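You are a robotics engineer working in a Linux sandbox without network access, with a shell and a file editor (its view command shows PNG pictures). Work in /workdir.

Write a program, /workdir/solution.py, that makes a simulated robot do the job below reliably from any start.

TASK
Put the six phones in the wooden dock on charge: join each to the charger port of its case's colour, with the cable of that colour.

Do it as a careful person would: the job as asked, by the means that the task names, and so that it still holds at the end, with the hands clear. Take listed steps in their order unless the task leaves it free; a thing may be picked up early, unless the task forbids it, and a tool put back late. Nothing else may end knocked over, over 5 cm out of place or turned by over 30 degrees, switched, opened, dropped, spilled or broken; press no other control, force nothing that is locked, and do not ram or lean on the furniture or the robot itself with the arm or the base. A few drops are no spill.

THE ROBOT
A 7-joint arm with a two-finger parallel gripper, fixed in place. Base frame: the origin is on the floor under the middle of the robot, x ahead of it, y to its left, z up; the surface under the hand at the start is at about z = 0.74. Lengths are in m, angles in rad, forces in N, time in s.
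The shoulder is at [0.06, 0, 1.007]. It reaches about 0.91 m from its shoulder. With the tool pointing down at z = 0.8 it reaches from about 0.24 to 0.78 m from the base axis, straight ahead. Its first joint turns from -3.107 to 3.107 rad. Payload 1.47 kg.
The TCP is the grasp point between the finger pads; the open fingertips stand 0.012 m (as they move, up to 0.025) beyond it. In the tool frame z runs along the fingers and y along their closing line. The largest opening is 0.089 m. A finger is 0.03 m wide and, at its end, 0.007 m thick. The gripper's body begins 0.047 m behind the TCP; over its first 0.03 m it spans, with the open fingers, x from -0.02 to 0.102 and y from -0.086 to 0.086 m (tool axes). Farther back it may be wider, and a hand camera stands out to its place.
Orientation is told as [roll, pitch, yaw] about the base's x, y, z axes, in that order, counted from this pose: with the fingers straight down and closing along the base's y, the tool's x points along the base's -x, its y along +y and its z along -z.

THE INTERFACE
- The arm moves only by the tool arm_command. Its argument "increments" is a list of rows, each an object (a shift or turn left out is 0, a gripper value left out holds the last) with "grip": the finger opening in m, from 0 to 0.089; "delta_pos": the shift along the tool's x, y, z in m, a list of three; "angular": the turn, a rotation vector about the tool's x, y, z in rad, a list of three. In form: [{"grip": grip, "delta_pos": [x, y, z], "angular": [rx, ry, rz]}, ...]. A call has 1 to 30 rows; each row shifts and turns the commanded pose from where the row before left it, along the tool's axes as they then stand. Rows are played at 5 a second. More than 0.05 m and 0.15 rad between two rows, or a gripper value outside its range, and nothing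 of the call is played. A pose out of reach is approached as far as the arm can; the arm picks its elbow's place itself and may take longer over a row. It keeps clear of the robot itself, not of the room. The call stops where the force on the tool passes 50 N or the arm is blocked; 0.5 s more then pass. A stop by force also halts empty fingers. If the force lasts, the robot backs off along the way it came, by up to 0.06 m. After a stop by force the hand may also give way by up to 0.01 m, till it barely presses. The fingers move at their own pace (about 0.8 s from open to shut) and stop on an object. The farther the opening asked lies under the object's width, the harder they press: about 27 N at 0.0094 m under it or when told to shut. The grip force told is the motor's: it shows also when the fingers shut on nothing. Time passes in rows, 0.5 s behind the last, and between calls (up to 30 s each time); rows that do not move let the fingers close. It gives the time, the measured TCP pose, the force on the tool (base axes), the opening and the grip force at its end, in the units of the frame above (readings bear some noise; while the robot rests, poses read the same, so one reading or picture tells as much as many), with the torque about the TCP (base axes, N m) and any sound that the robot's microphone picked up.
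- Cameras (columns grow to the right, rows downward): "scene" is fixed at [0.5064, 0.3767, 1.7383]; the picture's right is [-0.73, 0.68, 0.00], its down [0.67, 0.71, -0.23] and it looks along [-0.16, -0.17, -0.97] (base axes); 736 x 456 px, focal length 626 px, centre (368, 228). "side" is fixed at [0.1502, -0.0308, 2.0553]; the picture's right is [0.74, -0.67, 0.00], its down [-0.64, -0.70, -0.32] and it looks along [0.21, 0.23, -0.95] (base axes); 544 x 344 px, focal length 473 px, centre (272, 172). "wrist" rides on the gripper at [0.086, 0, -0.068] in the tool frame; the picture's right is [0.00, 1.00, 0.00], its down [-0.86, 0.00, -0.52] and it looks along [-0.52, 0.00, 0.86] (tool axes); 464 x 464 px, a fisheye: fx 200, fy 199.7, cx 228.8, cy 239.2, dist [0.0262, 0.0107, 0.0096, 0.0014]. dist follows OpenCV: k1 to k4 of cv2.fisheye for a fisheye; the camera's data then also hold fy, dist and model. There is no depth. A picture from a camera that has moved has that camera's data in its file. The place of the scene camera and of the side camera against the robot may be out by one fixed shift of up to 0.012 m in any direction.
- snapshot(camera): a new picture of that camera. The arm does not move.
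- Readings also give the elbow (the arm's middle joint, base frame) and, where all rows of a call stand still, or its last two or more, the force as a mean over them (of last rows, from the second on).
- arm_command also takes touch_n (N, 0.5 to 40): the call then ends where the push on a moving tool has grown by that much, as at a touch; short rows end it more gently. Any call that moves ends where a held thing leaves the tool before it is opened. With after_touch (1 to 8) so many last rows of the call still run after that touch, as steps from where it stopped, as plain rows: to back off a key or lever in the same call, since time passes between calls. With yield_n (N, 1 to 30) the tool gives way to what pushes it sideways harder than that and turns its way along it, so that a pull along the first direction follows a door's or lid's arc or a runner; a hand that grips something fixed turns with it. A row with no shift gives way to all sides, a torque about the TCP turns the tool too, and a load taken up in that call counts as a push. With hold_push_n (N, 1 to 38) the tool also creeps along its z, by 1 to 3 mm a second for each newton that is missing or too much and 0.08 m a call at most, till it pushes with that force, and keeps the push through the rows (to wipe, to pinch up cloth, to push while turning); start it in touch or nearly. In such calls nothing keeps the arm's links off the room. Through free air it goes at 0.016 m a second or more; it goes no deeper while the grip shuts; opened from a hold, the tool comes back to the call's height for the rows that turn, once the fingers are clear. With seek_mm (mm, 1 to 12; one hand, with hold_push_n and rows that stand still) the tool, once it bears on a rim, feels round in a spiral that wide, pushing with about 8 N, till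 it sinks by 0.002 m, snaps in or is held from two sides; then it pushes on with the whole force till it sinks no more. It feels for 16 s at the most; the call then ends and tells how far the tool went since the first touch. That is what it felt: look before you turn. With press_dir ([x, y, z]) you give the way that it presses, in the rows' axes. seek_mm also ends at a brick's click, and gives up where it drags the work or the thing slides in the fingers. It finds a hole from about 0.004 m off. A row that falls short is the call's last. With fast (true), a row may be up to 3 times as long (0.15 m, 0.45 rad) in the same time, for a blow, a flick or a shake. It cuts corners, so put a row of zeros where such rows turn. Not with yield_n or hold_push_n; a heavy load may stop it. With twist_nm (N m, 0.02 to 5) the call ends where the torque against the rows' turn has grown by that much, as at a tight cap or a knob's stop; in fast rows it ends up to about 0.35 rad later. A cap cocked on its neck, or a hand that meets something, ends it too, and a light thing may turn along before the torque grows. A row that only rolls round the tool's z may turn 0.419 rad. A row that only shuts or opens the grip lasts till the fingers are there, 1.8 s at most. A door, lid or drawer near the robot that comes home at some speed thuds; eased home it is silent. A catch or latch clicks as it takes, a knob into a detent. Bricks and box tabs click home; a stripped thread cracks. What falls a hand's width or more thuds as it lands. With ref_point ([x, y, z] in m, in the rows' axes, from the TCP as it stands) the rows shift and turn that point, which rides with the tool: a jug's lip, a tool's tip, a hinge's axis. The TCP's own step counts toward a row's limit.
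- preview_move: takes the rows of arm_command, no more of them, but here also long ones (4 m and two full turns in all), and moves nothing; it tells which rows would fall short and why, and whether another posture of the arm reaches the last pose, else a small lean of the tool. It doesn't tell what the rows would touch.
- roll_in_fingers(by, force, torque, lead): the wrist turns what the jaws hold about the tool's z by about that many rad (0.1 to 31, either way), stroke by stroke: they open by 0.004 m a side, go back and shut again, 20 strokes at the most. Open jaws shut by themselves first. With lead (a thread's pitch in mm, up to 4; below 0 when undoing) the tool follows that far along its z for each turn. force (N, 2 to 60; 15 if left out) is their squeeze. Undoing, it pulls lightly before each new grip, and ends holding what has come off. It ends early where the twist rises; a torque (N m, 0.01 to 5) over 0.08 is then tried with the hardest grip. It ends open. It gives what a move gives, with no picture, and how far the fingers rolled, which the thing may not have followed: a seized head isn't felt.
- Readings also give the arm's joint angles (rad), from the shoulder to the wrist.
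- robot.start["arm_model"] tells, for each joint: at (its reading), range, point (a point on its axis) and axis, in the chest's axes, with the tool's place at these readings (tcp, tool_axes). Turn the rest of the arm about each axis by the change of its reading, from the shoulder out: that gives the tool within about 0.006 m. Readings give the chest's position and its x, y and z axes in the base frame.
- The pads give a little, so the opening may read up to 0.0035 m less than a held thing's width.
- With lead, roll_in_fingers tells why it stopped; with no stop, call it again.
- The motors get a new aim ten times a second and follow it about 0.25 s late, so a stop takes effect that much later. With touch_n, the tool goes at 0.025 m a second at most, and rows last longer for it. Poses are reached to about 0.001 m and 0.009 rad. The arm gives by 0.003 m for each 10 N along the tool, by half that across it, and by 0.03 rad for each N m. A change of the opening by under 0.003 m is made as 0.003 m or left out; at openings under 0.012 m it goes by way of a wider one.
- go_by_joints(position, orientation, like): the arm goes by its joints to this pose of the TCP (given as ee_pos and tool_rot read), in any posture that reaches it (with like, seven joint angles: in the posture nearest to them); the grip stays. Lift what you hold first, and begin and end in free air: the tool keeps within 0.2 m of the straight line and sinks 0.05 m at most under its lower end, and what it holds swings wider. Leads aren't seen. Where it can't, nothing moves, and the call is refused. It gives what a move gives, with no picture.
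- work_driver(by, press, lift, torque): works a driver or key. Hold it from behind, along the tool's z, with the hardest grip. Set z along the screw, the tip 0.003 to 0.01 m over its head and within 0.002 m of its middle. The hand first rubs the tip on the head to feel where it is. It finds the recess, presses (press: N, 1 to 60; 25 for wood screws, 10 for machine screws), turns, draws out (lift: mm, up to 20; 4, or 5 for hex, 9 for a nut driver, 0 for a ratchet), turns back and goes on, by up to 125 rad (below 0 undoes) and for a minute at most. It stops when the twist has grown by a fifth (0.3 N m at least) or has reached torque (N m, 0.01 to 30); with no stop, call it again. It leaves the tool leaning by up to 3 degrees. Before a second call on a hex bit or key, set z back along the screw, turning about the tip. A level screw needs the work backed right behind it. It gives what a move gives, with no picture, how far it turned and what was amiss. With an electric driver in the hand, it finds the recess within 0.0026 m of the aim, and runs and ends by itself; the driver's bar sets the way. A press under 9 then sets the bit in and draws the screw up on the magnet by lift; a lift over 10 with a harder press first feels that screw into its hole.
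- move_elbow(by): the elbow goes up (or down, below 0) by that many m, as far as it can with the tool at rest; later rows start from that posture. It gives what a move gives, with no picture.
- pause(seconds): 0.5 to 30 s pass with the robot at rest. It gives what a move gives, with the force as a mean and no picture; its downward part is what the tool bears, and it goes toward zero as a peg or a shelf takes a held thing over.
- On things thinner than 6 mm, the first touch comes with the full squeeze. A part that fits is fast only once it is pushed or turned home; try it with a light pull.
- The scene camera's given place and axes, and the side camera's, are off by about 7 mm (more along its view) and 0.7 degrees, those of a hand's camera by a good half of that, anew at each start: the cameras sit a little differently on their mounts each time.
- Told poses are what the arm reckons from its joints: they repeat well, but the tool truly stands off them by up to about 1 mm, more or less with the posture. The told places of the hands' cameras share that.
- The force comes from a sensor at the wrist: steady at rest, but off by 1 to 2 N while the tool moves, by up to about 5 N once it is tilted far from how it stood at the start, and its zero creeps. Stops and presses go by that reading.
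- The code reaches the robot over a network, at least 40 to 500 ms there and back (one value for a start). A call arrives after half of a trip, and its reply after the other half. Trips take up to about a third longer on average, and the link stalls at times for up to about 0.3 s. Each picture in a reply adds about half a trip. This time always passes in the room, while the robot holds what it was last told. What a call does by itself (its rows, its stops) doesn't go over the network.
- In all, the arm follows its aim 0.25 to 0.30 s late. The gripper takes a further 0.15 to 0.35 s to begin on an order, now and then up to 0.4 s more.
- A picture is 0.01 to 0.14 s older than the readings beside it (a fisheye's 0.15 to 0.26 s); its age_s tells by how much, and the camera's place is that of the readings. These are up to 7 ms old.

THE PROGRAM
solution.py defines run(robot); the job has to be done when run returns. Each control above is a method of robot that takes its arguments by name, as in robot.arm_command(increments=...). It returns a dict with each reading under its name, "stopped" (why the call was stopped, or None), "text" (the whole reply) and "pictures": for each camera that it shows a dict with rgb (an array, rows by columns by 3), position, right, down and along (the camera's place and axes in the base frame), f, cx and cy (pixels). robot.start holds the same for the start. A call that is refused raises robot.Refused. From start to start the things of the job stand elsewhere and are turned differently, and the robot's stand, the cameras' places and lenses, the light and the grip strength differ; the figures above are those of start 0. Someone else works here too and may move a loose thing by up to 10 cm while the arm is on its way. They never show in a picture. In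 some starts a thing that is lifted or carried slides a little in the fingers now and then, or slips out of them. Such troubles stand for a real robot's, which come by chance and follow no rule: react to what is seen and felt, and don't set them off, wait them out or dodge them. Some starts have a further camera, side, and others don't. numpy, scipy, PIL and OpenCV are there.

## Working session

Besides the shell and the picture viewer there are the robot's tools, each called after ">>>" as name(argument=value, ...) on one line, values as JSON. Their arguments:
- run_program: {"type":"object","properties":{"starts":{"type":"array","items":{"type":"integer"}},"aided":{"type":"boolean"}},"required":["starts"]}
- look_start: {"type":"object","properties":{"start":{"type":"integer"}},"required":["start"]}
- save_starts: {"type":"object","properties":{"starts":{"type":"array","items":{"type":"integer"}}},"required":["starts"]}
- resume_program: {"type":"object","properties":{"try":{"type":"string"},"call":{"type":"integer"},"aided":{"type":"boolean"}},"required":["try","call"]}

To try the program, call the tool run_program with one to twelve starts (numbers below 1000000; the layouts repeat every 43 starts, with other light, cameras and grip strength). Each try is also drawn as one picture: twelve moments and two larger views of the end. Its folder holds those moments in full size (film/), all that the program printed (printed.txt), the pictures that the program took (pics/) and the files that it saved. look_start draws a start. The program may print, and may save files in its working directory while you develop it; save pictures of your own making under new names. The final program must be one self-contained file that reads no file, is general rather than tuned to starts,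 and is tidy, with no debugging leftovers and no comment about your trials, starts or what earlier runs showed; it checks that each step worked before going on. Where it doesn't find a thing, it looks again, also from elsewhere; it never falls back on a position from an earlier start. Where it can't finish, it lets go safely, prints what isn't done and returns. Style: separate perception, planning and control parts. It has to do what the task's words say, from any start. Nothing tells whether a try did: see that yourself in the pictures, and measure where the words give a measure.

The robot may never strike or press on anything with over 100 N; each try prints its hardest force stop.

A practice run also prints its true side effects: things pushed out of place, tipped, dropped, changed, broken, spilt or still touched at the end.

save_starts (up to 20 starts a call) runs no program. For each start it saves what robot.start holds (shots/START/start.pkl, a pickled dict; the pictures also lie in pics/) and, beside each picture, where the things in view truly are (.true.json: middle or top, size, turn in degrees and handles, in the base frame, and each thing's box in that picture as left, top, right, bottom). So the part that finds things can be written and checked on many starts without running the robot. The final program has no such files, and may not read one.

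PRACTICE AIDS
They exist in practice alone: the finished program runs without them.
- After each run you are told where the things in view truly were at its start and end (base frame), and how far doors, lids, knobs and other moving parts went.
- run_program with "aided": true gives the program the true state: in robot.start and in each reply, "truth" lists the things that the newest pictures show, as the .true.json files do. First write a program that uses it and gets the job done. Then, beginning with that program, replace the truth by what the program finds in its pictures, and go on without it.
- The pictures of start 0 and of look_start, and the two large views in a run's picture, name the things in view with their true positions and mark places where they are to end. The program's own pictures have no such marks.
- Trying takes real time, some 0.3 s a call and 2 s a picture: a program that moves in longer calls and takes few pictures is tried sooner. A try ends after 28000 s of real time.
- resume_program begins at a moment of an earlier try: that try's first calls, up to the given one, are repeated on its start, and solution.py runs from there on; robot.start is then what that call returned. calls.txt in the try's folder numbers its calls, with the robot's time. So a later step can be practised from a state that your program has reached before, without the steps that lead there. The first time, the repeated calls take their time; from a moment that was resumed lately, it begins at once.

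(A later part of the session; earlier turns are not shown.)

```bash
cd /workdir; sed -n 560,1075p solution.py
```

```text
    for pose in poses[np.argsort(-rate(poses))[:3]]:
        for size in (0.002, 0.002, 0.001, 0.001, 0.0005):
            scores = rate(pose + size * steps)
            pose = pose + size * steps[scores.argmax()]
        results.append((scores.max(), pose))
    return max(results, key=lambda result: result[0])


def plug_candidates(maps, colour):
    """For each thick patch of the colour, its best reading as a wide and as a narrow plug."""
    own = maps[colour]
    hidden = np.max([maps[other] for other in COLOURS[:4] if other != colour], axis=0)
    evidence = np.maximum(2 * own - 1, hidden - 1).astype(np.float32)
    thickness = cv2.GaussianBlur(own, (0, 0), 4.0)
    candidates = []
    for _ in range(5):
        row, col = np.unravel_index(thickness.argmax(), thickness.shape)
        if thickness[row, col] < 0.5:
            break
        readings = {}
        for shape in (WIDE, NARROW):
            score, (x, y, heading) = match_template(evidence, from_cells(col, row),
                                                    plug_template(shape, colour in ("white", "black")))
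            readings[shape] = Plug(colour, shape, level_pose(x, y, shape.height / 2, wrap(heading)), float(score))
        candidates.append(readings)
        best = max(readings.values(), key=lambda plug: plug.score)
        ends = [tuple(to_cells(best.point(along)).round().astype(int)) for along in (-0.012, 0.016)]
        cv2.line(thickness, *ends, 0.0, 16)
        cv2.circle(thickness, (int(col), int(row)), 8, 0.0, -1)
    return candidates


def find_plugs(maps, colour, seated):
    """The likeliest loose plugs of a colour by shape; seated gives the ports of those that are plugged in."""
    shapes = [shape for shape in SHAPES if shape not in seated]
    candidates = [readings for readings in plug_candidates(maps, colour)
                  if all(np.linalg.norm(readings[WIDE].xy - port[:2] + [0.018, 0]) > 0.02 for port in seated.values())]
    best, best_score = {}, 0.0
    for choice in itertools.permutations(candidates + [None] * len(shapes), len(shapes)):
        plugs = {shape: readings[shape] for shape, readings in zip(shapes, choice) if readings}
        ends = [plug.xy for plug in plugs.values()] + [port[:2] for port in seated.values()]
        score = sum(plug.score - 0.5 for plug in plugs.values())
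        if score > best_score and (len(ends) < 2 or 0.008 < np.linalg.norm(ends[0] - ends[1]) < CORD_LENGTH + 0.05):
            best, best_score = plugs, score
    return best


def trace_cord(maps, mat, colour, start, end):
    """The cord's path between two points, as the cheapest way through the map of its colour."""
    points = map_points(0.0)
    unmapped = points[..., 0] < mat[0][0] - 0.016 if colour in COLOURS[:4] else ~on_mat(points, mat, 0.008)
    unsure = np.maximum(np.max(list(maps.values()), axis=0), unmapped)
    own = cv2.GaussianBlur(maps[colour], (0, 0), 1.0)
    cost = (1.0 + (1 - own) ** 2 * (100.0 - 88.0 * cv2.dilate(unsure.astype(np.float32), disc(3))))[::2, ::2]
    index = np.arange(cost.size).reshape(cost.shape)
    pairs = [(index[:, :-1], index[:, 1:], 1.0), (index[:-1], index[1:], 1.0),
             (index[:-1, :-1], index[1:, 1:], 2 ** 0.5), (index[:-1, 1:], index[1:, :-1], 2 ** 0.5)]
    first, second = (np.concatenate([pair[k].ravel() for pair in pairs]) for k in (0, 1))
    lengths = np.concatenate([np.full(pair[0].size, pair[2]) for pair in pairs])
    graph = coo_matrix((lengths * (cost.flat[first] + cost.flat[second]), (first, second)), (cost.size, cost.size))
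    source, node = (index[tuple(np.clip((to_cells(point)[::-1] / 2).round().astype(int), 0, np.array(cost.shape) - 1))]
                    for point in (end, start))
    before = dijkstra(graph.tocsr(), directed=False, indices=source, return_predecessors=True)[1]
    path = [node]
    while path[-1] != source:
        path.append(before[path[-1]])
    rows, cols = np.unravel_index(path, cost.shape)
    return from_cells(2 * cols, 2 * rows)


def soft_hull(outline, pixels):
    """1 inside the convex hull of the outline's points and 0 outside, with a soft edge."""
    corners = outline[cv2.convexHull(outline.astype(np.float32), returnPoints=False)[:, 0]]
    edges = np.roll(corners, -1, axis=0) - corners
    inward = edges[:, ::-1] * [-1, 1] / np.linalg.norm(edges, axis=1, keepdims=True).clip(1e-9)
    depth = (pixels @ inward.T - (corners * inward).sum(axis=1)).min(axis=1)
    return 0.5 + 0.5 * np.tanh(depth / 1.1)


def plug_parts(shape):
    """Corner points of the body, the strain relief, the tip and the wedge that holds the cord."""
    length, width, height, bevel = shape.length / 2, shape.width / 2, shape.height / 2, 0.0026

    def prism(*sections):
        return np.array([[x, y * side, z * up] for x, y, z in sections for side in (1, -1) for up in (1, -1)])

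    body = prism(*[(x, width - a, height - b) for x in (-length, length) for a, b in ((bevel, 0), (0, bevel))])
    relief = prism((-length, 0.0027, 0.002), (-length - 0.008, 0.0018, 0.0015))
    tip = prism(*[(x, shape.tip_width / 2 + 0.001, shape.tip_height / 2 + 0.001)
                  for x in (length - 0.0005, length + shape.tip_length + 0.002)])
    wedge = prism((-length - 0.007, 0.004, 0.004), (-length - 0.03, 0.014, 0.008))
    return body, relief, tip, wedge


def fit_plug(sights, guess, shape, roll, neighbours=()):
    """Fit a plug's full pose to its outlines in several views, leaving its neighbours out. A perfect fit scores 1."""
    body, relief, tip, wedge = plug_parts(shape)
    left_out = [other.pose.apply(np.vstack(plug_parts(other.shape)[:2]) * [1.1, 1.3, 1.3]) for other in neighbours]

    def pose_of(x):
        return Pose(x[:3], Rotation.from_euler("ZYX", x[3:]).as_matrix())

    def window(sight, pose):
        around = np.zeros_like(sight.view.clear)
        outline = sight.project(pose.apply(np.sign(body) * (abs(body) + [0.007, 0.005, 0.004])))
        cv2.fillConvexPoly(around, cv2.convexHull(outline.round().astype(np.int32)), 1)
        rows, cols = np.nonzero(around & sight.view.clear)
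        pixels = np.stack([cols, rows], axis=1)
        others = np.max([sight.layers[name][rows, cols] for name in COLOURS[:4] if name != guess.colour], axis=0)
        weight = (1 - others) * (1 - soft_hull(sight.project(pose.apply(wedge)), pixels))
        if guess.colour in ("white", "black"):
            weight *= 1 - soft_hull(sight.project(pose.apply(tip)), pixels)
        for points in left_out:
            weight *= 1 - soft_hull(sight.project(points), pixels)
        return pixels, sight.layers[guess.colour][rows, cols], weight

    def misfit(x, windows):
        pose, errors = pose_of(x), []
        for sight, (pixels, shown, weight) in zip(sights, windows):
            drawn = np.maximum(*(soft_hull(sight.project(pose.apply(part)), pixels) for part in (body, relief)))
            errors.append((drawn - shown) * weight)
        lowest = pose.apply(body)[:, 2].min()
        return np.concatenate(errors + [[np.arctan(lowest / 0.002) * 3.0, x[4] / 0.2, np.sin(2 * x[5]) / 0.6]])

    x = np.r_[guess.xy, (shape.height * np.cos(roll) + shape.width * abs(np.sin(roll))) / 2, guess.pose.heading, 0.0, roll]
    for _ in range(3):
        windows = [window(sight, pose_of(x)) for sight in sights]
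        fit = least_squares(misfit, x, args=(windows,), x_scale=[0.001] * 3 + [0.1] * 3, diff_step=None, max_nfev=12)
        x = fit.x
    area = sum((shown * weight).sum() for _, shown, weight in windows)
    return Plug(guess.colour, shape, pose_of(x), float(1 - 2 * fit.cost / max(area, 1.0)))


def measure_plug(sights, guess, shapes, found=()):
    """The best fit over the given shapes, whether the plug lies flat, leans or stands on its edge."""
    neighbours = [other for other in found if other.score > 0.7 and np.linalg.norm(other.xy - guess.xy) > 0.013]
    fits = [fit_plug(sights, guess, shape, roll, neighbours) for shape in shapes for roll in (0.0, np.pi / 2)]
    return max(fits, key=lambda plug: plug.score)


def plugs_at(sights, mat, colour, seated, place):
    """Measure the loose plugs of a colour at a place, the clearest one first; where none is there, the nearest."""
    found = find_plugs(near(table_map(sights, mat), place, 0.075), colour, seated).values()
    reach = max(min((np.linalg.norm(plug.xy - place) for plug in found), default=0.0), 0.022)
    for guess in sorted(found, key=lambda plug: -plug.score):
        if np.linalg.norm(guess.xy - place) <= reach:
            yield measure_plug(sights, guess, [shape for shape in SHAPES if shape not in seated], found)


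@dataclass
class Cable:
    """A cable's loose plugs by shape, and its cord's path from the wide plug on where both ends are known."""
    colour: str
    plugs: dict
    cord: np.ndarray

    @property
    def upside_down(self):
        """Whether a loose cable curls the other way, so that its narrow plug would come down beside the wrong phone."""
        x, y = (self.cord - self.cord[:1]).T
        return len(self.plugs) == 2 and (x[:-1] @ y[1:] - y[:-1] @ x[1:]) / 2 < -0.002


@dataclass
class Table:
    """What one survey shows: a map for each colour, and the loose plugs and cord of each cable."""
    maps: dict
    cables: dict


def read_table(sights, mat, seated):
    """The table in a survey's pictures; seated gives, for each colour, the ports of the plugs that are in."""
    maps = table_map(sights, mat)
    cables = {}
    for colour in COLOURS:
        plugs = find_plugs(maps, colour, seated[colour])
        ends = ([plug.point(-plug.shape.length / 2) for plug in plugs.values()]
                + [port - [0.035, 0, 0] for port in seated[colour].values()])
        cord = trace_cord(maps, mat, colour, *ends) if plugs and len(ends) == 2 else np.zeros((0, 2))
        cables[colour] = Cable(colour, plugs, cord)
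    return Table(maps, cables)


def plug_edges(view, pose, colour, shape, shifts):
    """How strongly a picture shows a plug's rear edge and its sides, were it drawn back from a pose by each shift."""
    half = shape.width / 2
    strip = plane_grid(np.array([-0.02, 0.0, shape.height / 2 - 0.001]), [1, 0, 0], [0, 1, 0], 0.08, 0.03, 0.0005)
    bluer_than_shaded_mat = np.array([-2.0, 0.0, 2.0]) * (colour == "black" and shape is WIDE)
    likeness = log_colour(view.sample(pose.apply(strip))[0]) @ (colour_axis(colour) + bluer_than_shaded_mat)
    along, across = strip[0, :, 0] + shape.length / 2, strip[:, 0, 1]

    def bands(low, high):
        return np.array([likeness[(side * across > low) & (side * across < high)].mean(axis=0) for side in (1, -1)])

    def stretch(profiles, low, high):
        return np.array([profiles[:, (along + shift > low) & (along + shift < high)].mean(axis=1) for shift in shifts])

    body, beside = bands(0.003, half - 0.001), bands(half + 0.0025, half + 0.006)
    rear = stretch(body, 0.0, 0.004) - stretch(body, -0.004, 0.0)
    return rear.min(axis=1), stretch(body - beside, 0.001, 0.008).mean(axis=1)


def drawn_out(view, seat, colour, shape):
    """How far a plug stands back from its seat; None where it is not in its port."""
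    shifts = np.arange(-0.003, 0.026 if shape is NARROW else 0.011, 0.0005)
    rear, sides = plug_edges(view, seat, colour, shape, shifts)
    best = np.argmax(rear + 0.3 * sides)
    least_contrast = 0.2 if shifts[best] < 0.011 else 0.3
    return float(shifts[best]) if min(rear[best], sides[best]) > least_contrast else None


def has_slid(view, pose, colour, shape):
    """Whether a held plug's rear edge shows far from where it was taken."""
    shifts = np.arange(-0.02, 0.012, 0.0005)
    rear = plug_edges(view, pose, colour, shape, shifts)[0]
    return rear.max() > 0.3 and rear[abs(shifts) < 0.005].max() < 0.4 * rear.max()


# ======================================================================================
# Planning: grips and reach
# ======================================================================================

def within_reach(hand):
    return np.linalg.norm(hand.p - WRIST_TO_TCP * hand.R[:, 2] - SHOULDER) <= WRIST_REACH


def leaned(hand):
    """The hand's pose, leaned back toward the robot as far as its reach demands."""
    outward = (hand.p - SHOULDER) * [1, 1, 0]
    axis = np.cross(outward, [0.0, 0.0, 1.0]) / np.linalg.norm(outward)
    poses = [Pose(hand.p, turn(axis * angle) @ hand.R) for angle in np.arange(0.0, 0.9, 0.02)]
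    return next((pose for pose in poses if within_reach(pose)), poses[-1])


def resting_pose(plug):
    """A measured plug's pose as the closing fingers will line it up, with small errors in height and pitch taken out."""
    shape = plug.shape
    pitch = np.interp(plug.pitch, [-0.6, -0.21, -0.1, -0.04, 0.2, 0.3, 0.6], [-0.6, -0.21, -0.15, 0.0, 0.0, 0.3, 0.6])
    lowest = max(shape.height / 2 + shape.length / 2 * abs(np.sin(pitch)),
                 shape.tip_height / 2 - (shape.length / 2 + shape.tip_length) * np.sin(pitch))
    height = lowest if plug.pose.p[2] < lowest + 0.003 else plug.pose.p[2] - 0.001
    return Pose(np.array([*plug.xy, height]), about_z(plug.pose.heading) @ turn([0.0, -pitch, 0.0]))


def grip_on(shape, lying, tilt):
    """The hand in the frame of a plug that it holds by its sides, clear of its front and of what it lies on."""
    hand = hand_pose(0.0, 0.0, 0.0, 0.0, tilt)
    corner = np.array([shape.length / 2 - FINGER_SETBACK, 0.0, -shape.height / 2])
    hand = hand.shifted(corner - hand.R @ [FINGER_HALF_WIDTH, 0.0, FINGER_REACH])
    ends = [[side * FINGER_HALF_WIDTH, 0.0, FINGER_REACH] for side in (1, -1)]
    ground = lying.apply([[side * shape.length / 2, 0.0, -shape.height / 2] for side in (1, -1)])[:, 2].min()
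    return hand.shifted([0.0, 0.0, max(ground + 0.0008 - (lying @ hand).apply(ends)[:, 2].min(), 0.0)])


def plan_grip(shape, lying, goals, lean):
    """The least tilted grip that reaches a plug where it lies and at its goals, and the hand's pose for taking it.

    For the taking alone the hand is rolled by lean, or as reach demands: the closing fingers line the plug up.
    """
    tilts = max(-np.arcsin(lying.R[2, 0]), 0.0) + np.arange(0.0, 0.5, 0.025)
    rolls = (lean,) if lean else (0.0, 0.08, -0.08, 0.16, -0.16)
    for tilt, roll in sorted(itertools.product(tilts, rolls), key=lambda pair: pair[0] + 1.5 * abs(pair[1])):
        grip = grip_on(shape, lying, tilt)
        taking = lying @ Pose(np.array([0.0, 0.0, 0.012 * abs(roll)]), turn([roll, 0.0, 0.0])) @ grip
        if within_reach(taking) and all(within_reach(goal @ grip) for goal in goals):
            break
    return grip, taking


# ======================================================================================
# Planning: which cable next, and where to lay it. Costs are in units of one parking move.
# ======================================================================================

SPREAD = np.array([0.0, 0.044])
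HANDLE_COSTS = {WIDE: 0.0, CORD: 2.4, NARROW: 3.6}
MOST_MOVES = 10
DRAG = 0.06
FRONT_GRIP = 0.025


def seat_of(ports, colour, shape):
    return level_pose(*ports[colour, shape] - [shape.length / 2, 0.0, 0.0], 0.0)


def patch(pose, along, across, step=0.001):
    """The points of a rectangle, given by its limits in a pose's frame."""
    grid = np.meshgrid(np.arange(*along, step), np.arange(*across, step), [0.0])
    return pose.apply(np.stack(grid, axis=-1).reshape(-1, 3))


def finger_prints(plug, step=0.001):
    """The two patches of table that the fingers come down on."""
    shape = plug.shape
    pose = level_pose(*plug.pose.p, plug.pose.heading)
    along = (shape.length / 2 - 0.033, shape.length / 2 - 0.002)
    across = (shape.width / 2 + 0.002, shape.width / 2 + FINGER_THICKNESS + 0.005)
    left = patch(level_pose(0.0, 0.0, 0.0, 0.0), along, across, step)
    return pose.apply(np.vstack([left, left * [1, -1, 1]]))


def covered_area(image, points):
    return float(look_up(image, points).sum())


def lies_under(table, colour, other):
    """How surely a cord passes under another cable. Black shows badly beside a cord, so its path stands in for it."""
    cord = table.cables[colour].cord
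    if len(cord) == 0:
        return 0.0
    apart = np.linalg.norm(cord[:, None] - table.cables[other].cord, axis=2).min(axis=1, initial=np.inf)
    crossing = np.maximum(look_up(table.maps[other], cord), (other == "black") * (apart < 0.003))
    hidden = np.maximum(crossing - look_up(table.maps[colour], cord), 0).sum()
    return (0.7 if colour == "black" else 1.0) * ramp(hidden, 0.2, 1.2)


def hindrance(table, plug, other):
    """The cost of lifting a cable by this plug while the cable of another colour lies where it does."""
    others, shape = table.maps[other], plug.shape
    body = patch(plug.pose, (-shape.length / 2 - 0.015, shape.length / 2), (-shape.width / 2, shape.width / 2))
    return (3.0 * ramp(covered_area(others, finger_prints(plug)), 8, 60)
            + 3.0 * ramp(covered_area(others, body), 15, 50) + 1.3 * lies_under(table, plug.colour, other))


def in_loop(points, ports, colour, margin=0.0):
    """Which of the points lie under the loop that a cable makes once it is plugged in."""
    left, right = ports[colour, WIDE][1] + 0.008, ports[colour, NARROW][1] - 0.022
    return (points[:, 0] > -0.145) & (points[:, 1] < left + margin) & (points[:, 1] > right - margin)


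def loop_hindrance(cable, handle, ports, other):
    """The cost of lifting a cable by a plug once the cable of another colour is plugged in."""
    trailing = [plug.pose.p for plug in cable.plugs.values() if plug is not handle]
    return (3.0 * ramp(in_loop(finger_prints(handle), ports, other).mean(), 0.0, 0.15)
            + 0.5 * in_loop(np.reshape(trailing, (-1, 3)), ports, other).sum())


def landing_cost(table, ports, colour, other):
    """The cost of laying a narrow plug beside its cable's charger port while another cable lies where it does."""
    pose = level_pose(*(ports[colour, WIDE][:2] - SPREAD), 0.0, 0.0)
    inner = covered_area(table.maps[other], patch(pose, (-0.06, -0.005), (-0.018, 0.022)))
    outer = covered_area(table.maps[other], patch(pose, (-0.075, -0.005), (-0.026, 0.03)))
    return 2.0 * ramp(inner, 5, 60) + 0.8 * ramp(outer, 5, 200)


@dataclass
class Record:
    """What has been done with one cable: its plugs that are in, and what went wrong since it was last laid out."""
    seated: set = field(default_factory=set)
    faults: Counter = field(default_factory=Counter)
    tried: list = field(default_factory=list)
    moves: int = 0


@dataclass
class Step:
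    """What to do next, with which handle. A parked cable's handle goes to place, drawn left by drag as it sinks."""
    kind: str
    handle: Plug
    place: np.ndarray = None
    drag: float = 0.0


def choose_step(table, ports, records):
    """Finish a cable that is half in; else begin on a loose one; else take out one that is stuck half in."""
    half_in = {colour: next(shape for shape in SHAPES if shape not in record.seated)
               for colour, record in records.items() if len(record.seated) == 1}

    def finishing(patience):
        return next((Step("join", table.cables[colour].plugs[shape]) for colour, shape in half_in.items()
                     if shape in table.cables[colour].plugs and records[colour].faults[shape] < patience[shape]), None)

    step = (finishing({NARROW: 2, WIDE: 2}) or step_for_loose(table, ports, records)
            or finishing({NARROW: 3, WIDE: 6}))
    stuck = [colour for colour, shape in half_in.items() if shape is NARROW and records[colour].moves < MOST_MOVES]
    if step or not stuck:
        return step
    colour = min(stuck, key=lambda colour: records[colour].moves)
    handle = Plug(colour, WIDE, seat_of(ports, colour, WIDE))
    return Step("unplug", handle, parking_place(table, ports, handle))


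def cord_handle(maps, colour, near_to, reach, toward, tried=()):
    """A straight stretch of cord near a place with room for the fingers, pointing to the nearest of some points."""
    own, everything = cv2.dilate(maps[colour], disc(3)), np.max(list(maps.values()), axis=0)
    rows, cols = np.nonzero(maps[colour][::2, ::2] > 0.5)
    places = from_cells(2 * cols, 2 * rows)
    places = places[(places[:, 0] < -0.04) & (np.linalg.norm(places - near_to, axis=1) < reach)]
    if len(places) == 0:
        return None
    away = 4.0 * np.linalg.norm(places - near_to, axis=1)
    away += sum(np.linalg.norm(places - place, axis=1) < 0.02 for place in tried)
    best, best_cost = None, np.inf
    for heading in np.arange(24) * np.pi / 24:
        stretch = Plug(colour, CORD, level_pose(0.0, 0.0, 0.0, heading))
        line = patch(stretch.pose, (-0.012, 0.0121), (0.0, 0.001), 0.002)[:, :2]
        prints = finger_prints(stretch, step=0.002)[:, :2]
        shown, covered = (look_up(image, places[:, None] + points).mean(axis=1)
                          for image, points in ((own, line), (everything, prints)))
        costs = np.where(shown > 0.6, away + 2.0 * (1 - shown) + 12.0 * covered, np.inf)
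        if costs.min() < best_cost:
            place, best_cost = places[costs.argmin()], costs.min()
            ahead = min((point - place for point in toward), key=np.linalg.norm)
            best = level_pose(*place, 0.0008, heading + np.pi * (unit(heading) @ ahead < 0))
    return best and Plug(colour, CORD, best)


def choose_handle(table, colour, record):
    """What to lift a loose cable by: its wide plug; else its cord, by which it can be turned over; else its narrow plug."""
    if record.moves >= MOST_MOVES:
        return None
    plugs = table.cables[colour].plugs
    ends = [plugs[shape].xy for shape in SHAPES if shape in plugs]
    costs = {shape: cost + record.faults[shape] for shape, cost in HANDLE_COSTS.items()}
    costs[CORD] -= 3.0 * (table.cables[colour].upside_down and record.moves < MOST_MOVES - 3)
    for shape in sorted(costs, key=costs.get):
        handle = plugs.get(shape)
        if shape is CORD and ends:
            handle = cord_handle(table.maps, colour, ends[0], 0.6 * CORD_LENGTH, ends, record.tried)
        elif shape is CORD:
            middle = from_cells(MAP_SHAPE[1] / 2, 0)
            handle = cord_handle(table.maps, colour, middle, np.inf, [middle], record.tried)
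        if handle and record.faults[shape] < 4:
            return handle
    return None


def step_for_loose(table, ports, records):
    """The first step of the cheapest way to plug in all loose cables, parking some out of the way first."""
    unplugged = [colour for colour in COLOURS if not records[colour].seated]
    handles = {colour: choose_handle(table, colour, records[colour]) for colour in unplugged}
    loose = frozenset(colour for colour in unplugged if handles[colour])
    stuck = frozenset(unplugged) - loose
    pairs = [(a, b) for a in loose for b in unplugged if a != b]
    hinder = {(a, b): hindrance(table, handles[a], b) for a, b in pairs}
    looped = {(a, b): loop_hindrance(table.cables[a], handles[a], ports, b) for a, b in pairs}
    crowd = {(a, b): landing_cost(table, ports, a, b) for a, b in pairs}

    @functools.lru_cache(maxsize=None)
    def cheapest(lying, parked):
        options = [] if lying or parked else [(0.0, None)]
        for colour in sorted(lying | parked):
            others, record, lift = lying - {colour}, records[colour], 0.0
            if colour in lying:
                lift = (sum(hinder[colour, other] for other in others | stuck)
                        + sum(looped[colour, other] for other in loose - lying - parked)
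                        + 0.3 * (sum(record.faults.values()) + (handles[colour].shape is not WIDE)) * len(others))
                parking = 1.0 + 1.5 * record.moves + 0.01 * len(others)
                options.append((lift + parking + cheapest(others, parked | {colour})[0], ("park", colour)))
            if colour in parked or handles[colour].shape is WIDE:
                landing = sum(crowd[colour, other] for other in others | stuck)
                options.append((lift + landing + cheapest(others, parked - {colour})[0], ("join", colour)))
        return min(options, key=lambda option: option[0])

    first = cheapest(loose, frozenset())[1]
    if first is None:
        return None
    kind, colour = first
    handle = handles[colour]
    return Step(kind, handle) if kind == "join" else parking_step(table, ports, handle)


def roomy_shift(table, plug):
    """A short drag along the table that takes a plug away from what lies beside it."""
    pose = level_pose(*plug.xy, 0.0, plug.pose.heading)
    along, across, _ = np.moveaxis(pose.inverse().apply(map_points(0.0)), 2, 0)
    itself = (abs(across) < plug.shape.width / 2 + 0.002) & (abs(along + 0.015) < 0.04)
    around = np.max(list(table.maps.values()), axis=0) * ~itself
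    room = patch(pose, (-0.025, 0.02), (-0.022, 0.022), 0.002)

    def cost(shift):
        off_limits = not -0.21 < plug.xy[0] + shift[0] < -0.04
        return covered_area(around, room + shift) + 0.5 * covered_area(around, room + shift / 2) + 500 * off_limits

    shifts = ((0.0, 0.03), (0.0, -0.03), (-0.02, 0.03), (-0.02, -0.03), (-0.04, 0.0))
    return min((pose.R @ [x, y, 0.0] for x, y in shifts), key=cost)


def tipping_side(cable, plug, attempt):
    """1 to tip a plug over to its left, -1 to its right: first away from the cable's other end, then toward it."""
    pose = level_pose(*plug.pose.p, plug.pose.heading)
    other_on_left = any(pose.inverse().apply(other.pose.p)[1] > 0.012 for other in cable.plugs.values())
    return (-1) ** (other_on_left + attempt)


def spare_handles(table, plug):
    """Where else a plug can be gripped: by its front end or by the cord just behind it, the roomier one first."""
    everything, shape = np.max(list(table.maps.values()), axis=0), plug.shape
    handles = [Plug(plug.colour, kind, level_pose(*plug.point(along)[:2], height, plug.pose.heading))
               for kind, along, height in ((shape, FRONT_GRIP, shape.height / 2), (CORD, -shape.length / 2 - 0.022, 0.0008))]
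    return sorted((handle for handle in handles if finger_prints(handle)[:, 0].max() < -0.002),
                  key=lambda handle: covered_area(everything, finger_prints(handle)) + 15.0 * (handle.shape is CORD))


def under_plugged_cord(table, ports, records, handle):
    """Whether the fingers would catch the cord of a cable that is plugged in, and so pull at its phone."""
    front, side = handle.shape.length / 2, handle.shape.width / 2 + 0.004
    between = patch(handle.pose, (front - 0.036, front), (-side, side))
    return any(covered_area(table.maps[colour], between[in_loop(between, ports, colour, margin=0.012)]) > 30
               for colour in COLOURS if colour != handle.colour and records[colour].seated)


def parking_place(table, ports, handle):
    """A place for the plug that a cable is lifted by, such that its wide plug lies clear of all loops to come."""
    rest = [colour for colour in COLOURS if colour != handle.colour]
    others = np.max([table.maps[colour] for colour in rest], axis=0)
    wides = [table.cables[colour].plugs[WIDE] for colour in rest if WIDE in table.cables[colour].plugs]

    def cost(place):
        pose = level_pose(*place, 0.0, 0.0)
        wide = patch(pose, (-0.03, 0.028), (-0.025, 0.025), 0.002)
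        whole = patch(pose, (-0.14, 0.025), (-0.058, 0.014), 0.002)
        buried = [abs(other.xy - place + [0.055, 0.022]) < [0.11, 0.06] for other in wides]
        return (sum(3.0 * ramp(in_loop(wide, ports, colour).mean(), 0.0, 0.1) for colour in rest)
                + 3.0 * ramp(4 * covered_area(others, wide), 5, 150) + 1.5 * ramp(4 * covered_area(others, whole), 10, 400)
                + 3.0 * sum(np.all(inside) for inside in buried)
                + np.linalg.norm(place - handle.xy) + 2.0 * abs(place[0] + 0.14))
```

```bash
cd /workdir; sed -n 1075,1673p solution.py
```

```text
                + np.linalg.norm(place - handle.xy) + 2.0 * abs(place[0] + 0.14))

    places = [np.array([x, y]) for x in (-0.12, -0.15, -0.175) for y in np.arange(-0.5, 0.041, 0.01)]
    return min(places, key=cost)


def parking_step(table, ports, handle):
    """Park a cable with its wide plug on the left. Unless that plug is the handle, a drag spreads the two ends."""
    cable, place = table.cables[handle.colour], parking_place(table, ports, handle)
    if handle.shape is WIDE:
        return Step("park", handle, place)
    if handle.shape is NARROW:
        goes_left = cable.upside_down
    elif len(cable.cord):
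        goes_left = np.linalg.norm(cable.cord - handle.xy, axis=1).argmin() < len(cable.cord) / 2
    else:
        goes_left = NARROW not in cable.plugs
    return Step("park", handle, place, DRAG) if goes_left else Step("park", handle, place - [0.0, DRAG], -DRAG)


# ======================================================================================
# Control: the arm
# ======================================================================================

TOOL_AT_REST = np.diag([-1.0, 1.0, -1.0])


class Arm:
    """Moves the hand to poses in the base frame, keeping track of the pose last commanded."""

    def __init__(self, robot):
        self.robot = robot
        self.reading = robot.start
        self.aim = self.pose

    @property
    def pose(self):
        turned = Rotation.from_euler("xyz", self.reading["tool_rot"]).as_matrix()
        return Pose(np.array(self.reading["ee_pos"], float), turned @ TOOL_AT_REST)

    @property
    def gap(self):
        return self.reading["finger_gap"]

    @property
    def force(self):
        return np.array(self.reading["contact_force"], float)

    def heard(self, sound):
        return any("heard" in line and sound in line for line in self.reading["text"].splitlines())

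    def picture(self):
        return self.robot.snapshot(camera="wrist")["pictures"]["wrist"]

    def unfold(self, target):
        """Go to a pose by the joints, into a posture with the elbow up and the wrist untwisted."""
        bearing = np.arctan2(*(target.p - SHOULDER)[1::-1])
        posture = [bearing, 0.0, 0.0, 1.9, 0.0, 1.2, wrap(bearing - target.heading)]
        angles = Rotation.from_matrix(target.R @ TOOL_AT_REST).as_euler("xyz")
        try:
            self.reading = self.robot.go_by_joints(position=target.p.tolist(), orientation=angles.tolist(),
                                                   like=[float(angle) for angle in posture])
            self.aim = self.pose if self.reading["stopped"] else target
        except self.robot.Refused:
            self.move(target, rest=2)

    def play(self, poses, rest=0, grip=None, **options):
        """Go through the poses, one a row. Returns False where the arm was stopped on the way."""
        poses = list(poses)
        poses += [poses[-1] if poses else self.aim] * rest
        for first in range(0, len(poses), 30):
            rows = []
            for pose in poses[first:first + 30]:
                step, self.aim = self.aim.inverse() @ pose, pose
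                rows.append({"delta_pos": step.p.tolist(), "angular": turn_vector(step.R).tolist()})
            if grip is not None:
                rows[0]["grip"] = float(grip)
            self.reading = self.robot.arm_command(increments=rows, **options)
            if self.reading["stopped"]:
                self.aim = self.pose
                return False
        return True

    def path(self, start, target, step=0.045, eased=False):
        """Poses along the straight line; the hand turns by the way that keeps its last joint in range."""
        bearings = [np.arctan2(*(pose.p - SHOULDER)[1::-1]) for pose in (start, target)]
        headings = [bearing + wrap(pose.heading - bearing) for bearing, pose in zip(bearings, (start, target))]
        swing = headings[1] - headings[0]
        lean = turn_vector(start.R.T @ about_z(-swing) @ target.R)
        length = max(np.linalg.norm(target.p - start.p) / step, (abs(swing) + np.linalg.norm(lean)) / 0.14, 1e-6)
        shares = np.linspace(0.0, 1.0, 1 + int(np.ceil(max(2 * length, 5) if eased else length)))[1:]
        if eased:
            shares -= np.sin(2 * np.pi * shares) / (2 * np.pi)
        return [Pose(start.p + share * (target.p - start.p), about_z(share * swing) @ start.R @ turn(share * lean))
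                for share in shares]

    def move(self, *targets, step=0.045, eased=False, **options):
        legs = [self.path(start, target, step, eased) for start, target in zip((self.aim,) + targets, targets)]
        return self.play(itertools.chain(*legs), **options)

    def settle(self, target, **options):
        """Move through free air, and then take out what error the readings show."""
        moved = self.move(target, rest=2, **options)
        for _ in range(2):
            error = target.inverse() @ self.pose
            if not moved or (np.linalg.norm(error.p) < 0.0008 and np.linalg.norm(turn_vector(error.R)) < 0.012):
                break
            self.aim = self.pose
            moved = self.move(target, rest=2)
        return moved

        self.reading = self.robot.arm_command(increments=[{"grip": float(opening)}])

    def rise(self, height, **options):
        """Straight up to a height, unless the hand is there already."""
        if self.aim.p[2] < height - 0.002:
            self.move(leaned(self.aim.shifted([0.0, 0.0, height - self.aim.p[2]])), **options)


# ======================================================================================
# Control: the job
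# ======================================================================================

LOOK_HEIGHT = 0.085
TRAVEL_HEIGHT = 0.11
HANG_HEIGHT = 0.265
CARRY_HEIGHT = 0.335
HANG_AHEAD = np.array([0.042, -0.004])
PROBES = [(0.0, 0.0), (0.001, 0.0), (-0.001, 0.0), (0.0, 0.0025), (0.0, -0.0025), (0.0, 0.005),
          (0.001, 0.0025), (-0.001, 0.0025), (0.002, 0.0), (-0.002, 0.0)]
RETAKE_ROLL = 0.25
PUSH_STAGE = 0.0025
PUSH_LIMIT = 18.0
RIM_FORCE = 11.0
SIDE_GIVE = 0.0002
HOME_WITHIN = {WIDE: 0.0035, NARROW: 0.005}
MOST_STEPS = 45


@dataclass
class Hold:
    """A plug in the fingers: the hand's pose in its frame, and the opening that it was taken with."""
    plug: Plug
    grip: Pose
    gap: float


class Job:
    def __init__(self, robot):
        self.arm = Arm(robot)
        self.mount = np.zeros(6)
        self.dock = None
        self.mat = None
        self.table = None
        self.ports = {}
        self.hold = None
        self.side_errors = []
        self.records = {colour: Record() for colour in COLOURS}

    # ---------------------------------------------------------------- looking

    def view(self):
        return View(self.arm.picture(), self.arm.gap, self.arm.pose, self.mount)

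    def view_from(self, hand, grip=None):
        self.arm.move(leaned(self.dock @ hand), rest=3, grip=grip)
        return self.view()

    def locate_dock(self):
        """Find the charger from high up, then calibrate the camera on it from close by."""
        lookouts = ((0.25, 0.38, 0.4), (0.6, 0.42, 0.8), (-0.2, 0.4, 0.0), (0.2, 0.5, 0.4), (1.1, 0.42, 1.2),
                    (-0.7, 0.42, -0.7))
        for attempt, (bearing, radius, heading) in enumerate(lookouts):
            self.arm.unfold(hand_pose(*(SHOULDER[:2] + radius * unit(bearing)), TABLE_Z + 0.29, heading, 0.3))
            self.dock = find_dock(self.view(), 0.9)
            change = 0.012 * (attempt % 3)
            ahead = hand_pose(-0.12 - 2 * change, -0.225 + change, 0.25, 0.0, 0.3)
            if self.dock is None or not within_reach(self.dock @ ahead):
                continue
            overview = self.view_from(ahead)
            self.dock = find_dock(overview, 0.7)
            if self.dock is not None and self.calibrate(*read_labels(overview, self.dock), change):
                return True
        return False

    def calibrate(self, labels, grey, change):
        stations = ([(y, 1.9, 0.0) for y in (-0.42, -0.24, -0.06)] + [(y, 0.0, 0.45) for y in (-0.09, -0.4)]
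                    + [(y, -1.9, 0.0) for y in (-0.41, -0.23, -0.05)])
        views = [self.view_from(hand_pose(-0.07 - change, y + change, 0.095, heading, tilt), grip=0.02)
                 for y, heading, tilt in stations]
        label_names = name_colours(labels - grey)[0]
        result = calibrate(views, self.dock, label_names)
        if result is None:
            return False
        self.mount, dock = result
        self.dock = level_pose(*dock.p[:2], TABLE_Z, dock.heading)
        case_names = case_colours(views, dock, label_names)
        for colour in COLOURS:
            self.ports[colour, WIDE] = in_bay(CHARGER_PORT, label_names.index(colour))
            self.ports[colour, NARROW] = in_bay(PHONE_PORT, case_names.index(colour))
        return True

    def ports_in_use(self, colour):
        return {shape: self.ports[colour, shape] for shape in self.records[colour].seated}

    def survey(self):
        """Map the table from above; where a plug does not show, look again from other places."""
        seated = {colour: self.ports_in_use(colour) for colour in COLOURS}
        self.arm.rise(TABLE_Z + TRAVEL_HEIGHT)
        sights = []
        for x, stops in ((-0.18, [0.0, -0.175, -0.35, -0.525]), (-0.23, [0.07, -0.09, -0.26, -0.43, -0.59])):
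            if self.dock.inverse().apply(self.arm.aim.p)[1] < np.mean(stops):
                stops.reverse()
            self.arm.move(leaned(self.dock @ hand_pose(x, stops[0], 0.15)), grip=0.089)
            self.arm.unfold(self.arm.aim)
            sights += [Sight(self.view_from(hand_pose(x, y, 0.15)), self.dock) for y in stops]
            self.mat = find_mat(sights)
            table = read_table(sights, self.mat, seated)
            if all(len(table.cables[colour].plugs) + len(seated[colour]) == 2 for colour in COLOURS):
                break
        return table

    def inspect(self, colour, shape, places):
        """Measure a plug in two close views of each place where it may lie. None where it does not show well.

        A plug on its edge is returned whatever its shape seems to be, as the two look alike that way.
        """
        seated = self.ports_in_use(colour)
        for place in places:
            self.arm.rise(TABLE_Z + LOOK_HEIGHT)
            stations = [hand_pose(min(place[0], -0.045) - 0.075, place[1] + side, LOOK_HEIGHT) for side in (0.05, -0.05)]
            sights = [Sight(self.view_from(station, grip=0.026), self.dock) for station in stations]
            for plug in plugs_at(sights, self.mat, colour, seated, place):
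                if plug.score > 0.7 and (plug.shape is shape or not plug.lies_flat):
                    return plug
        return None

    def inspect_cord(self, stretch):
        """Find a stretch of cord again, from right above it."""
        self.arm.rise(TABLE_Z + LOOK_HEIGHT)
        sight = Sight(self.view_from(hand_pose(stretch.xy[0] - 0.086, stretch.xy[1], LOOK_HEIGHT), grip=0.026), self.dock)
        maps = table_map([sight], self.mat)
        found = cord_handle(maps, stretch.colour, stretch.xy, 0.03, [stretch.point(0.1)[:2]])
        return found

    def seat_gaps(self, colour):
        """For both ports of a colour, how far the plug stands back from its seat; None where there is none."""
        self.arm.rise(TABLE_Z + TRAVEL_HEIGHT)
        y = np.mean([self.ports[colour, shape][1] for shape in SHAPES])
        view = self.view_from(hand_pose(-0.11, y, 0.11), grip=0.026)
        return {shape: drawn_out(view, self.dock @ seat_of(self.ports, colour, shape), colour, shape) for shape in SHAPES}

    # ---------------------------------------------------------------- handling plugs

    def shifted(self, hand, x=0.0, y=0.0, z=0.0):
        """A pose of the hand, shifted along the dock's axes."""
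        return hand.shifted(self.dock.R @ [x, y, z])

    def holding(self, hold):
        return abs(self.arm.gap - hold.gap) < 0.002

    def hold_is_true(self, hold):
        """Whether a plug still sits in the fingers much as it was taken."""
        plug = hold.plug
        pose = self.arm.pose @ hold.grip.inverse()
        return self.holding(hold) and (plug.shape is CORD or not has_slid(self.view(), pose, plug.colour, plug.shape))

    def is_fouled(self, handle):
        return under_plugged_cord(self.table, self.ports, self.records, handle)

    def lower_onto(self, taking, opening):
        """Bring the open fingers down around a plug, and tell by how much something under them kept them short."""
        arm = self.arm
        arm.rise(taking.p[2] + 0.075)
        arm.move(taking.shifted([0, 0, 0.075]), grip=opening)
        arm.settle(taking.shifted([0, 0, 0.04]))
        if arm.move(taking.shifted([0, 0, 0.008]), step=0.005, touch_n=5.0):
            arm.move(taking, step=0.002, touch_n=5.0, rest=1)
        if 0.0015 < arm.pose.p[2] - taking.p[2] < 0.004:
            arm.move(arm.pose.shifted([0, 0, 0.0005]), rest=1)
        return arm.pose.p[2] - taking.p[2]

    def take(self, plug, goals, leans=()):
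        """Grip a plug by its sides; where the fingers jam on its corners, try again with the hand rolled by each lean.

        None, with the hand open and up, where that fails.
        """
        arm, shape = self.arm, plug.shape
        for lean in (0.0, *leans):
            grip, taking = plan_grip(shape, self.dock @ plug.pose, [self.dock @ goal for goal in goals], lean)
            short = self.lower_onto(taking, shape.width + 0.009)
            if short < 0.0045:
                arm.set_grip(0.0)
                if not arm.reading["stopped"] and abs(arm.gap - shape.width) < 0.0014:
                    self.hold = Hold(plug, grip.shifted([0, 0, short]), arm.gap)
                    return self.hold
            jammed = shape.width < arm.gap < np.hypot(shape.width, shape.height) + 0.0005
            self.let_go(shape.width)
            if not (jammed or lean):
                break
        return None

    def let_go(self, width):
        self.hold = None
        self.arm.set_grip(max(width, min(self.arm.gap, width + 0.005)) + 0.008)
        self.arm.rise(self.arm.aim.p[2] + 0.02, step=0.01)
        self.arm.rise(TABLE_Z + TRAVEL_HEIGHT)

    def hand_at(self, hold, x, y, z, heading=0.0):
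        """The hand's pose that puts a held plug at a place, pitched up where the reach demands it."""
        for raised in np.arange(0.0, 0.9, 0.03):
            hand = self.dock @ Pose(np.array([x, y, z]), about_z(heading) @ turn([0.0, -raised, 0.0])) @ hold.grip
            if within_reach(hand):
                return hand
        return leaned(self.dock @ level_pose(x, y, z, heading) @ hold.grip)

    def carry(self, hold, place, drag):
        """Lift a cable clear by a plug, and lower it so that the other plug comes to lie beside place."""
        arm, plug = self.arm, hold.plug
        heading = plug.pose.heading
        over = np.clip(plug.xy + 0.04 * unit(heading), [-0.2, -np.inf], [-0.07, np.inf])
        above = place + HANG_AHEAD - [0.0, drag]
        return (arm.move(self.shifted(arm.aim, x=-0.006, z=0.025), step=0.0125)
                and arm.move(self.hand_at(hold, *over, CARRY_HEIGHT, heading), eased=True, step=0.04)
                and arm.move(self.hand_at(hold, min(above[0], -0.07), above[1], CARRY_HEIGHT), eased=True, step=0.03)
                and arm.move(self.hand_at(hold, *above, HANG_HEIGHT), eased=True, step=0.02, rest=5)
                and arm.move(self.hand_at(hold, *above, HANG_HEIGHT - 0.035), step=0.008)
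                and arm.move(self.hand_at(hold, place[0] - 0.028, place[1], 0.07), step=0.016, rest=2))

    def bring_round(self, hold, place):
        """Bring the plug of a cable whose other end is in to a place, over whatever is plugged in."""
        arm, plug = self.arm, hold.plug
        height = PHONE_PORT[2] + (0.0 if abs(plug.xy[1] - place[1]) < 0.03 else 0.025)
        return (arm.move(self.shifted(arm.aim, x=-0.006, z=0.025), step=0.0125)
                and arm.move(self.hand_at(hold, min(plug.xy[0], -0.035), plug.xy[1], height, plug.pose.heading),
                             self.hand_at(hold, place[0] - 0.05, place[1], height), step=0.02, rest=2))

    def lay_down(self, hold, place, clearance):
        """Set a held plug on the table and let go of it."""
        height = hold.plug.shape.height / 2
        self.arm.move(self.hand_at(hold, *place, height + 0.03), step=0.016)
        self.arm.move(self.hand_at(hold, *place, height + clearance), step=0.003, touch_n=3.0)
        self.let_go(hold.plug.shape.width)

    def give_up(self, hold):
        """Free the hand. A plug that is still held may sit askew, so it is let go a little above the table."""
        if self.holding(hold):
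            here = (self.dock.inverse() @ self.arm.pose @ hold.grip.inverse()).p
            place = [min(here[0] - 0.015, -0.045), here[1]]
            self.arm.move(self.hand_at(hold, *place, here[2]), step=0.008)
            self.lay_down(hold, place, clearance=0.015)
        else:
            self.let_go(hold.plug.shape.width)

    def tip_over(self, plug, side):
        """Sweep the shut fingers across a plug that stands on its edge, just high enough to pass over a flat one."""
        pose = self.dock @ level_pose(*plug.xy, 0.0, plug.pose.heading)
        height = FINGER_REACH + WIDE.height + 0.0015
        start, end = (leaned(pose @ hand_pose(-0.004, side * y, height)) for y in (-0.024, 0.016))
        self.arm.rise(TABLE_Z + TRAVEL_HEIGHT)
        self.arm.move(start.shifted([0, 0, 0.07]), grip=0.0)
        self.arm.settle(start.shifted([0, 0, 0.03]))
        self.arm.move(start, step=0.004, touch_n=3.0)
        above = max(self.arm.pose.p[2] - start.p[2], 0.0)
        self.arm.move(end.shifted([0, 0, above]), step=0.005, touch_n=5.0)
        self.arm.rise(TABLE_Z + TRAVEL_HEIGHT)

    def free_hand(self):
        self.arm.aim = self.arm.pose
        if self.hold:
            self.give_up(self.hold)

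    # ---------------------------------------------------------------- pushing plugs home

    def press(self, line, travel, probing):
        """Push toward the dock in stages, along a line and then giving way to side forces, and take the load off.

        Returns "home" at a snap, else "inside" where the hand got on under load, else "stopped" or "free".
        """
        arm, inward = self.arm, self.dock.R[:, 0]
        at_rest, push, gained, outcome = arm.force, 0.0, 0.0, "free"
        for stage in range(round(travel / PUSH_STAGE)):
            before, loaded = arm.pose.p, push > 2.5
            aside = SIDE_GIVE * (arm.force - at_rest) if loaded else 0.6 * (line.p - before) * (stage < 2)
            moved = arm.move(arm.aim.shifted(aside + (PUSH_STAGE - aside @ inward) * inward), step=0.0015, rest=2)
            push = (at_rest - arm.force) @ inward
            gained += loaded * (arm.pose.p - before) @ inward
            if push > 2.5:
                outcome = "inside" if gained > 0.001 else "stopped"
            if arm.heard("snap"):
                outcome = "home"
            if outcome == "home" or not moved or push > (RIM_FORCE if probing and outcome == "stopped" else PUSH_LIMIT):
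                break
        arm.move(arm.pose, step=0.004, rest=1)
        return "stopped" if outcome == "inside" and gained < 0.0015 else outcome

    def insert(self, hold):
        """Push a held plug into its port. Where it meets the rim, try to all sides; a tip that is low also points low."""
        arm, shape = self.arm, hold.plug.shape
        seat = seat_of(self.ports, hold.plug.colour, shape)
        tip = Pose(np.array([shape.length / 2 + shape.tip_length, 0.0, 0.0]), np.eye(3))

        def hand_for(x, y=0.0, z=0.0):
            place = self.ports[hold.plug.colour, shape] + [x, y + np.median(self.side_errors or [0.0]), z]
            return self.dock @ Pose(place, turn([0.0, -np.clip(40.0 * z, -0.1, 0.15), 0.0])) @ tip.inverse() @ hold.grip

        if not arm.move(hand_for(-0.024 if shape is NARROW else -0.014), step=0.02):
            return "free"
        for y, z in PROBES:
            start = hand_for(-0.004, y, z)
            if not (arm.settle(start, step=0.004) and self.holding(hold)):
                return "free"
            outcome = self.press(start, shape.tip_length + 0.019, probing=True)
            if outcome != "stopped":
                break
            arm.move(self.shifted(arm.aim, x=-0.006), step=0.003)
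        if outcome == "home" and shape is WIDE:
            error = (self.dock.inverse() @ arm.pose @ hold.grip.inverse()).p - seat.p
            self.side_errors.append(np.clip(error[1], -0.001, 0.001))
        return outcome

    def push_home(self, colour, shape):
        """Take a plug in its port anew and push on it. True once it snaps home, or proves to be home already."""
        seat, has_snapped = seat_of(self.ports, colour, shape), shape in self.records[colour].seated
        for _ in range(3):
            out = self.seat_gaps(colour)[shape]
            if out is None and not has_snapped:
                break
            out = out or 0.0
            hold = self.take(Plug(colour, shape, seat.shifted([-out - 0.004, 0.0, 0.0])), [seat])
            if not hold:
                break
            start = self.arm.pose
            outcome = self.press(start, out + 0.015, probing=False)
            unmoved = outcome != "home" and np.linalg.norm(self.arm.pose.p - start.p) < 0.002
            if outcome == "free" or (unmoved and not has_snapped and out > HOME_WITHIN[shape]):
                self.give_up(hold)
                break
            self.let_go(shape.width)
            if outcome == "home" or unmoved:
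                return True
        return False

    def plug_in(self, hold):
        """Push a held plug home and let go of it; one that finds no way in is laid down for another try."""
        colour, shape = hold.plug.colour, hold.plug.shape
        outcome = self.insert(hold)
        if outcome in ("home", "inside"):
            self.let_go(shape.width)
        else:
            self.give_up(hold)
        home = outcome == "home" or (outcome == "inside" and self.push_home(colour, shape))
        if home:
            self.records[colour].seated.add(shape)
        return home

    # ---------------------------------------------------------------- the steps

    def move_cable(self, hold, place, drag=0.0):
        """Bring a held plug close to a place, with the rest of its cable laid out where that is loose."""
        record = self.records[hold.plug.colour]
        if record.seated:
            arrived = self.bring_round(hold, place)
        else:
            record.moves += 1
            record.faults.clear()
            record.tried.clear()
            arrived = self.carry(hold, place, drag)
        if arrived and self.hold_is_true(hold):
            return True
        self.give_up(hold)
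        return False

    def pull_out(self, plug):
        """Draw a wide plug out of the charger, unless its cable turns out to be in at the other end."""
        record = self.records[plug.colour]
        self.check_seats([plug.colour])
        hold = record.seated == {WIDE} and self.take(plug, [plug.pose])
        if hold:
            self.arm.move(self.shifted(self.arm.aim, x=-0.024), step=0.003)
            record.seated.clear()
        else:
            record.moves += 1
        return hold

    def make_room(self, plug):
        """Free a crowded plug: lift its cable by the plug's front end and park it, or drag it aside by the cord."""
        handles = (handle for handle in spare_handles(self.table, plug) if not self.is_fouled(handle))
        hold = next(filter(None, (self.take(handle, []) for handle in handles)), None)
        if hold and hold.plug.shape is CORD:
            lifted = self.shifted(self.arm.aim, z=0.004)
            self.arm.move(lifted, leaned(self.shifted(lifted, *roomy_shift(self.table, plug))), step=0.005, touch_n=8.0)
            self.let_go(CORD.width)
        elif hold:
            hold.grip = hold.grip.shifted([FRONT_GRIP, 0.0, 0.0])
            place = parking_place(self.table, self.ports, plug)
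            if self.move_cable(hold, place):
                self.lay_down(hold, place, clearance=0.0005)

    def fetch(self, cable, shape, places, goals):
        """Measure a plug and take it. Where a loose cable's wide plug cannot be taken, ready it for the next try."""
        record, hold = self.records[cable.colour], None
        plug = self.inspect(cable.colour, shape, places)
        lies_flat = plug and plug.lies_flat
        if lies_flat and (record.seated or not self.is_fouled(plug)):
            lean = np.copysign(RETAKE_ROLL, plug.roll)
            hold = self.take(Plug(cable.colour, shape, resting_pose(plug)), goals, (lean, -lean))
        if not hold and shape is WIDE and not record.seated:
            plug = plug or cable.plugs[WIDE]
            if lies_flat:
                self.make_room(plug)
            elif plug.xy[0] < -0.04:
                self.tip_over(plug, tipping_side(cable, plug, record.faults[WIDE]))
        return hold

    def park(self, step, cable, places):
        shape = step.handle.shape
        if step.kind == "unplug":
            hold = self.pull_out(step.handle)
        elif shape is CORD:
            stretch = self.inspect_cord(step.handle)
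            hold = stretch and not self.is_fouled(stretch) and self.take(stretch, [])
        else:
            hold = self.fetch(cable, shape, places, [])
        if not (hold and self.move_cable(hold, step.place, step.drag)):
            return False
        if shape is CORD:
            self.lay_down(hold, step.place - [0.03, 0.0], clearance=0.006)
        else:
            self.lay_down(hold, step.place, clearance=0.0005)
        return True

    def join(self, cable, shape, places):
        seat = seat_of(self.ports, cable.colour, shape)
        hold = self.fetch(cable, shape, places, [seat])
        return hold and self.move_cable(hold, seat.p[:2]) and self.plug_in(hold)

    def perform(self, step):
        """Carry out a step; after a wide plug comes its narrow one. A failure is noted for the next plan."""
        colour, shape = step.handle.colour, step.handle.shape
        record, cable = self.records[colour], self.table.cables[colour]
        places = [plug.xy for plug in sorted(cable.plugs.values(), key=lambda plug: plug.shape is not shape)]
        done = False
        try:
            if step.kind != "join":
                done = self.park(step, cable, places)
            elif self.join(cable, shape, places):
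                shape, landing = NARROW, seat_of(self.ports, colour, WIDE).p[:2] - SPREAD - [0.015, 0.0]
                done = NARROW in record.seated or self.join(cable, NARROW, [landing])
        except (self.arm.robot.Refused, ValueError, cv2.error) as error:
            print(f"A step with the {colour} cable was broken off: {error}")
            self.free_hand()
        if not done:
            record.faults[shape] += 1
            record.tried.append(step.handle.xy)
            self.check_seats([colour])

    def check_seats(self, colours):
        """Look at the ports of these colours, push on every plug that is in doubt, and correct the records."""
        for colour in sorted(colours, key=lambda colour: self.ports[colour, WIDE][1]):
            seated = self.records[colour].seated
            for shape, out in self.seat_gaps(colour).items():
                as_recorded = out is not None and out < HOME_WITHIN[shape] if shape in seated else out is None
                if not as_recorded:
                    (seated.add if self.push_home(colour, shape) else seated.discard)(shape)

    # ---------------------------------------------------------------- the whole job

    def missing(self):
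        return [f"{colour} {shape.name}" for colour in COLOURS for shape in SHAPES
                if shape not in self.records[colour].seated]

    def work(self):
        if not self.locate_dock():
            print("The charger was not found.")
            return
        for _ in range(MOST_STEPS):
            self.table = self.survey() if self.missing() else None
            step = self.table and choose_step(self.table, self.ports, self.records)
            if step:
                self.perform(step)
            else:
                missing = self.missing()
                self.check_seats(COLOURS)
                if self.missing() == missing or not self.missing():
                    return


def run(robot):
    job = Job(robot)
    try:
        job.work()
    except (robot.Refused, ValueError, cv2.error) as error:
        print(f"The job was broken off: {error}")
    job.free_hand()
    job.arm.rise(TABLE_Z + 0.2)
    missing = job.missing()
    print(f"Not done. These plugs are not in: {', '.join(missing)}." if missing else "All six phones are on charge.")
```

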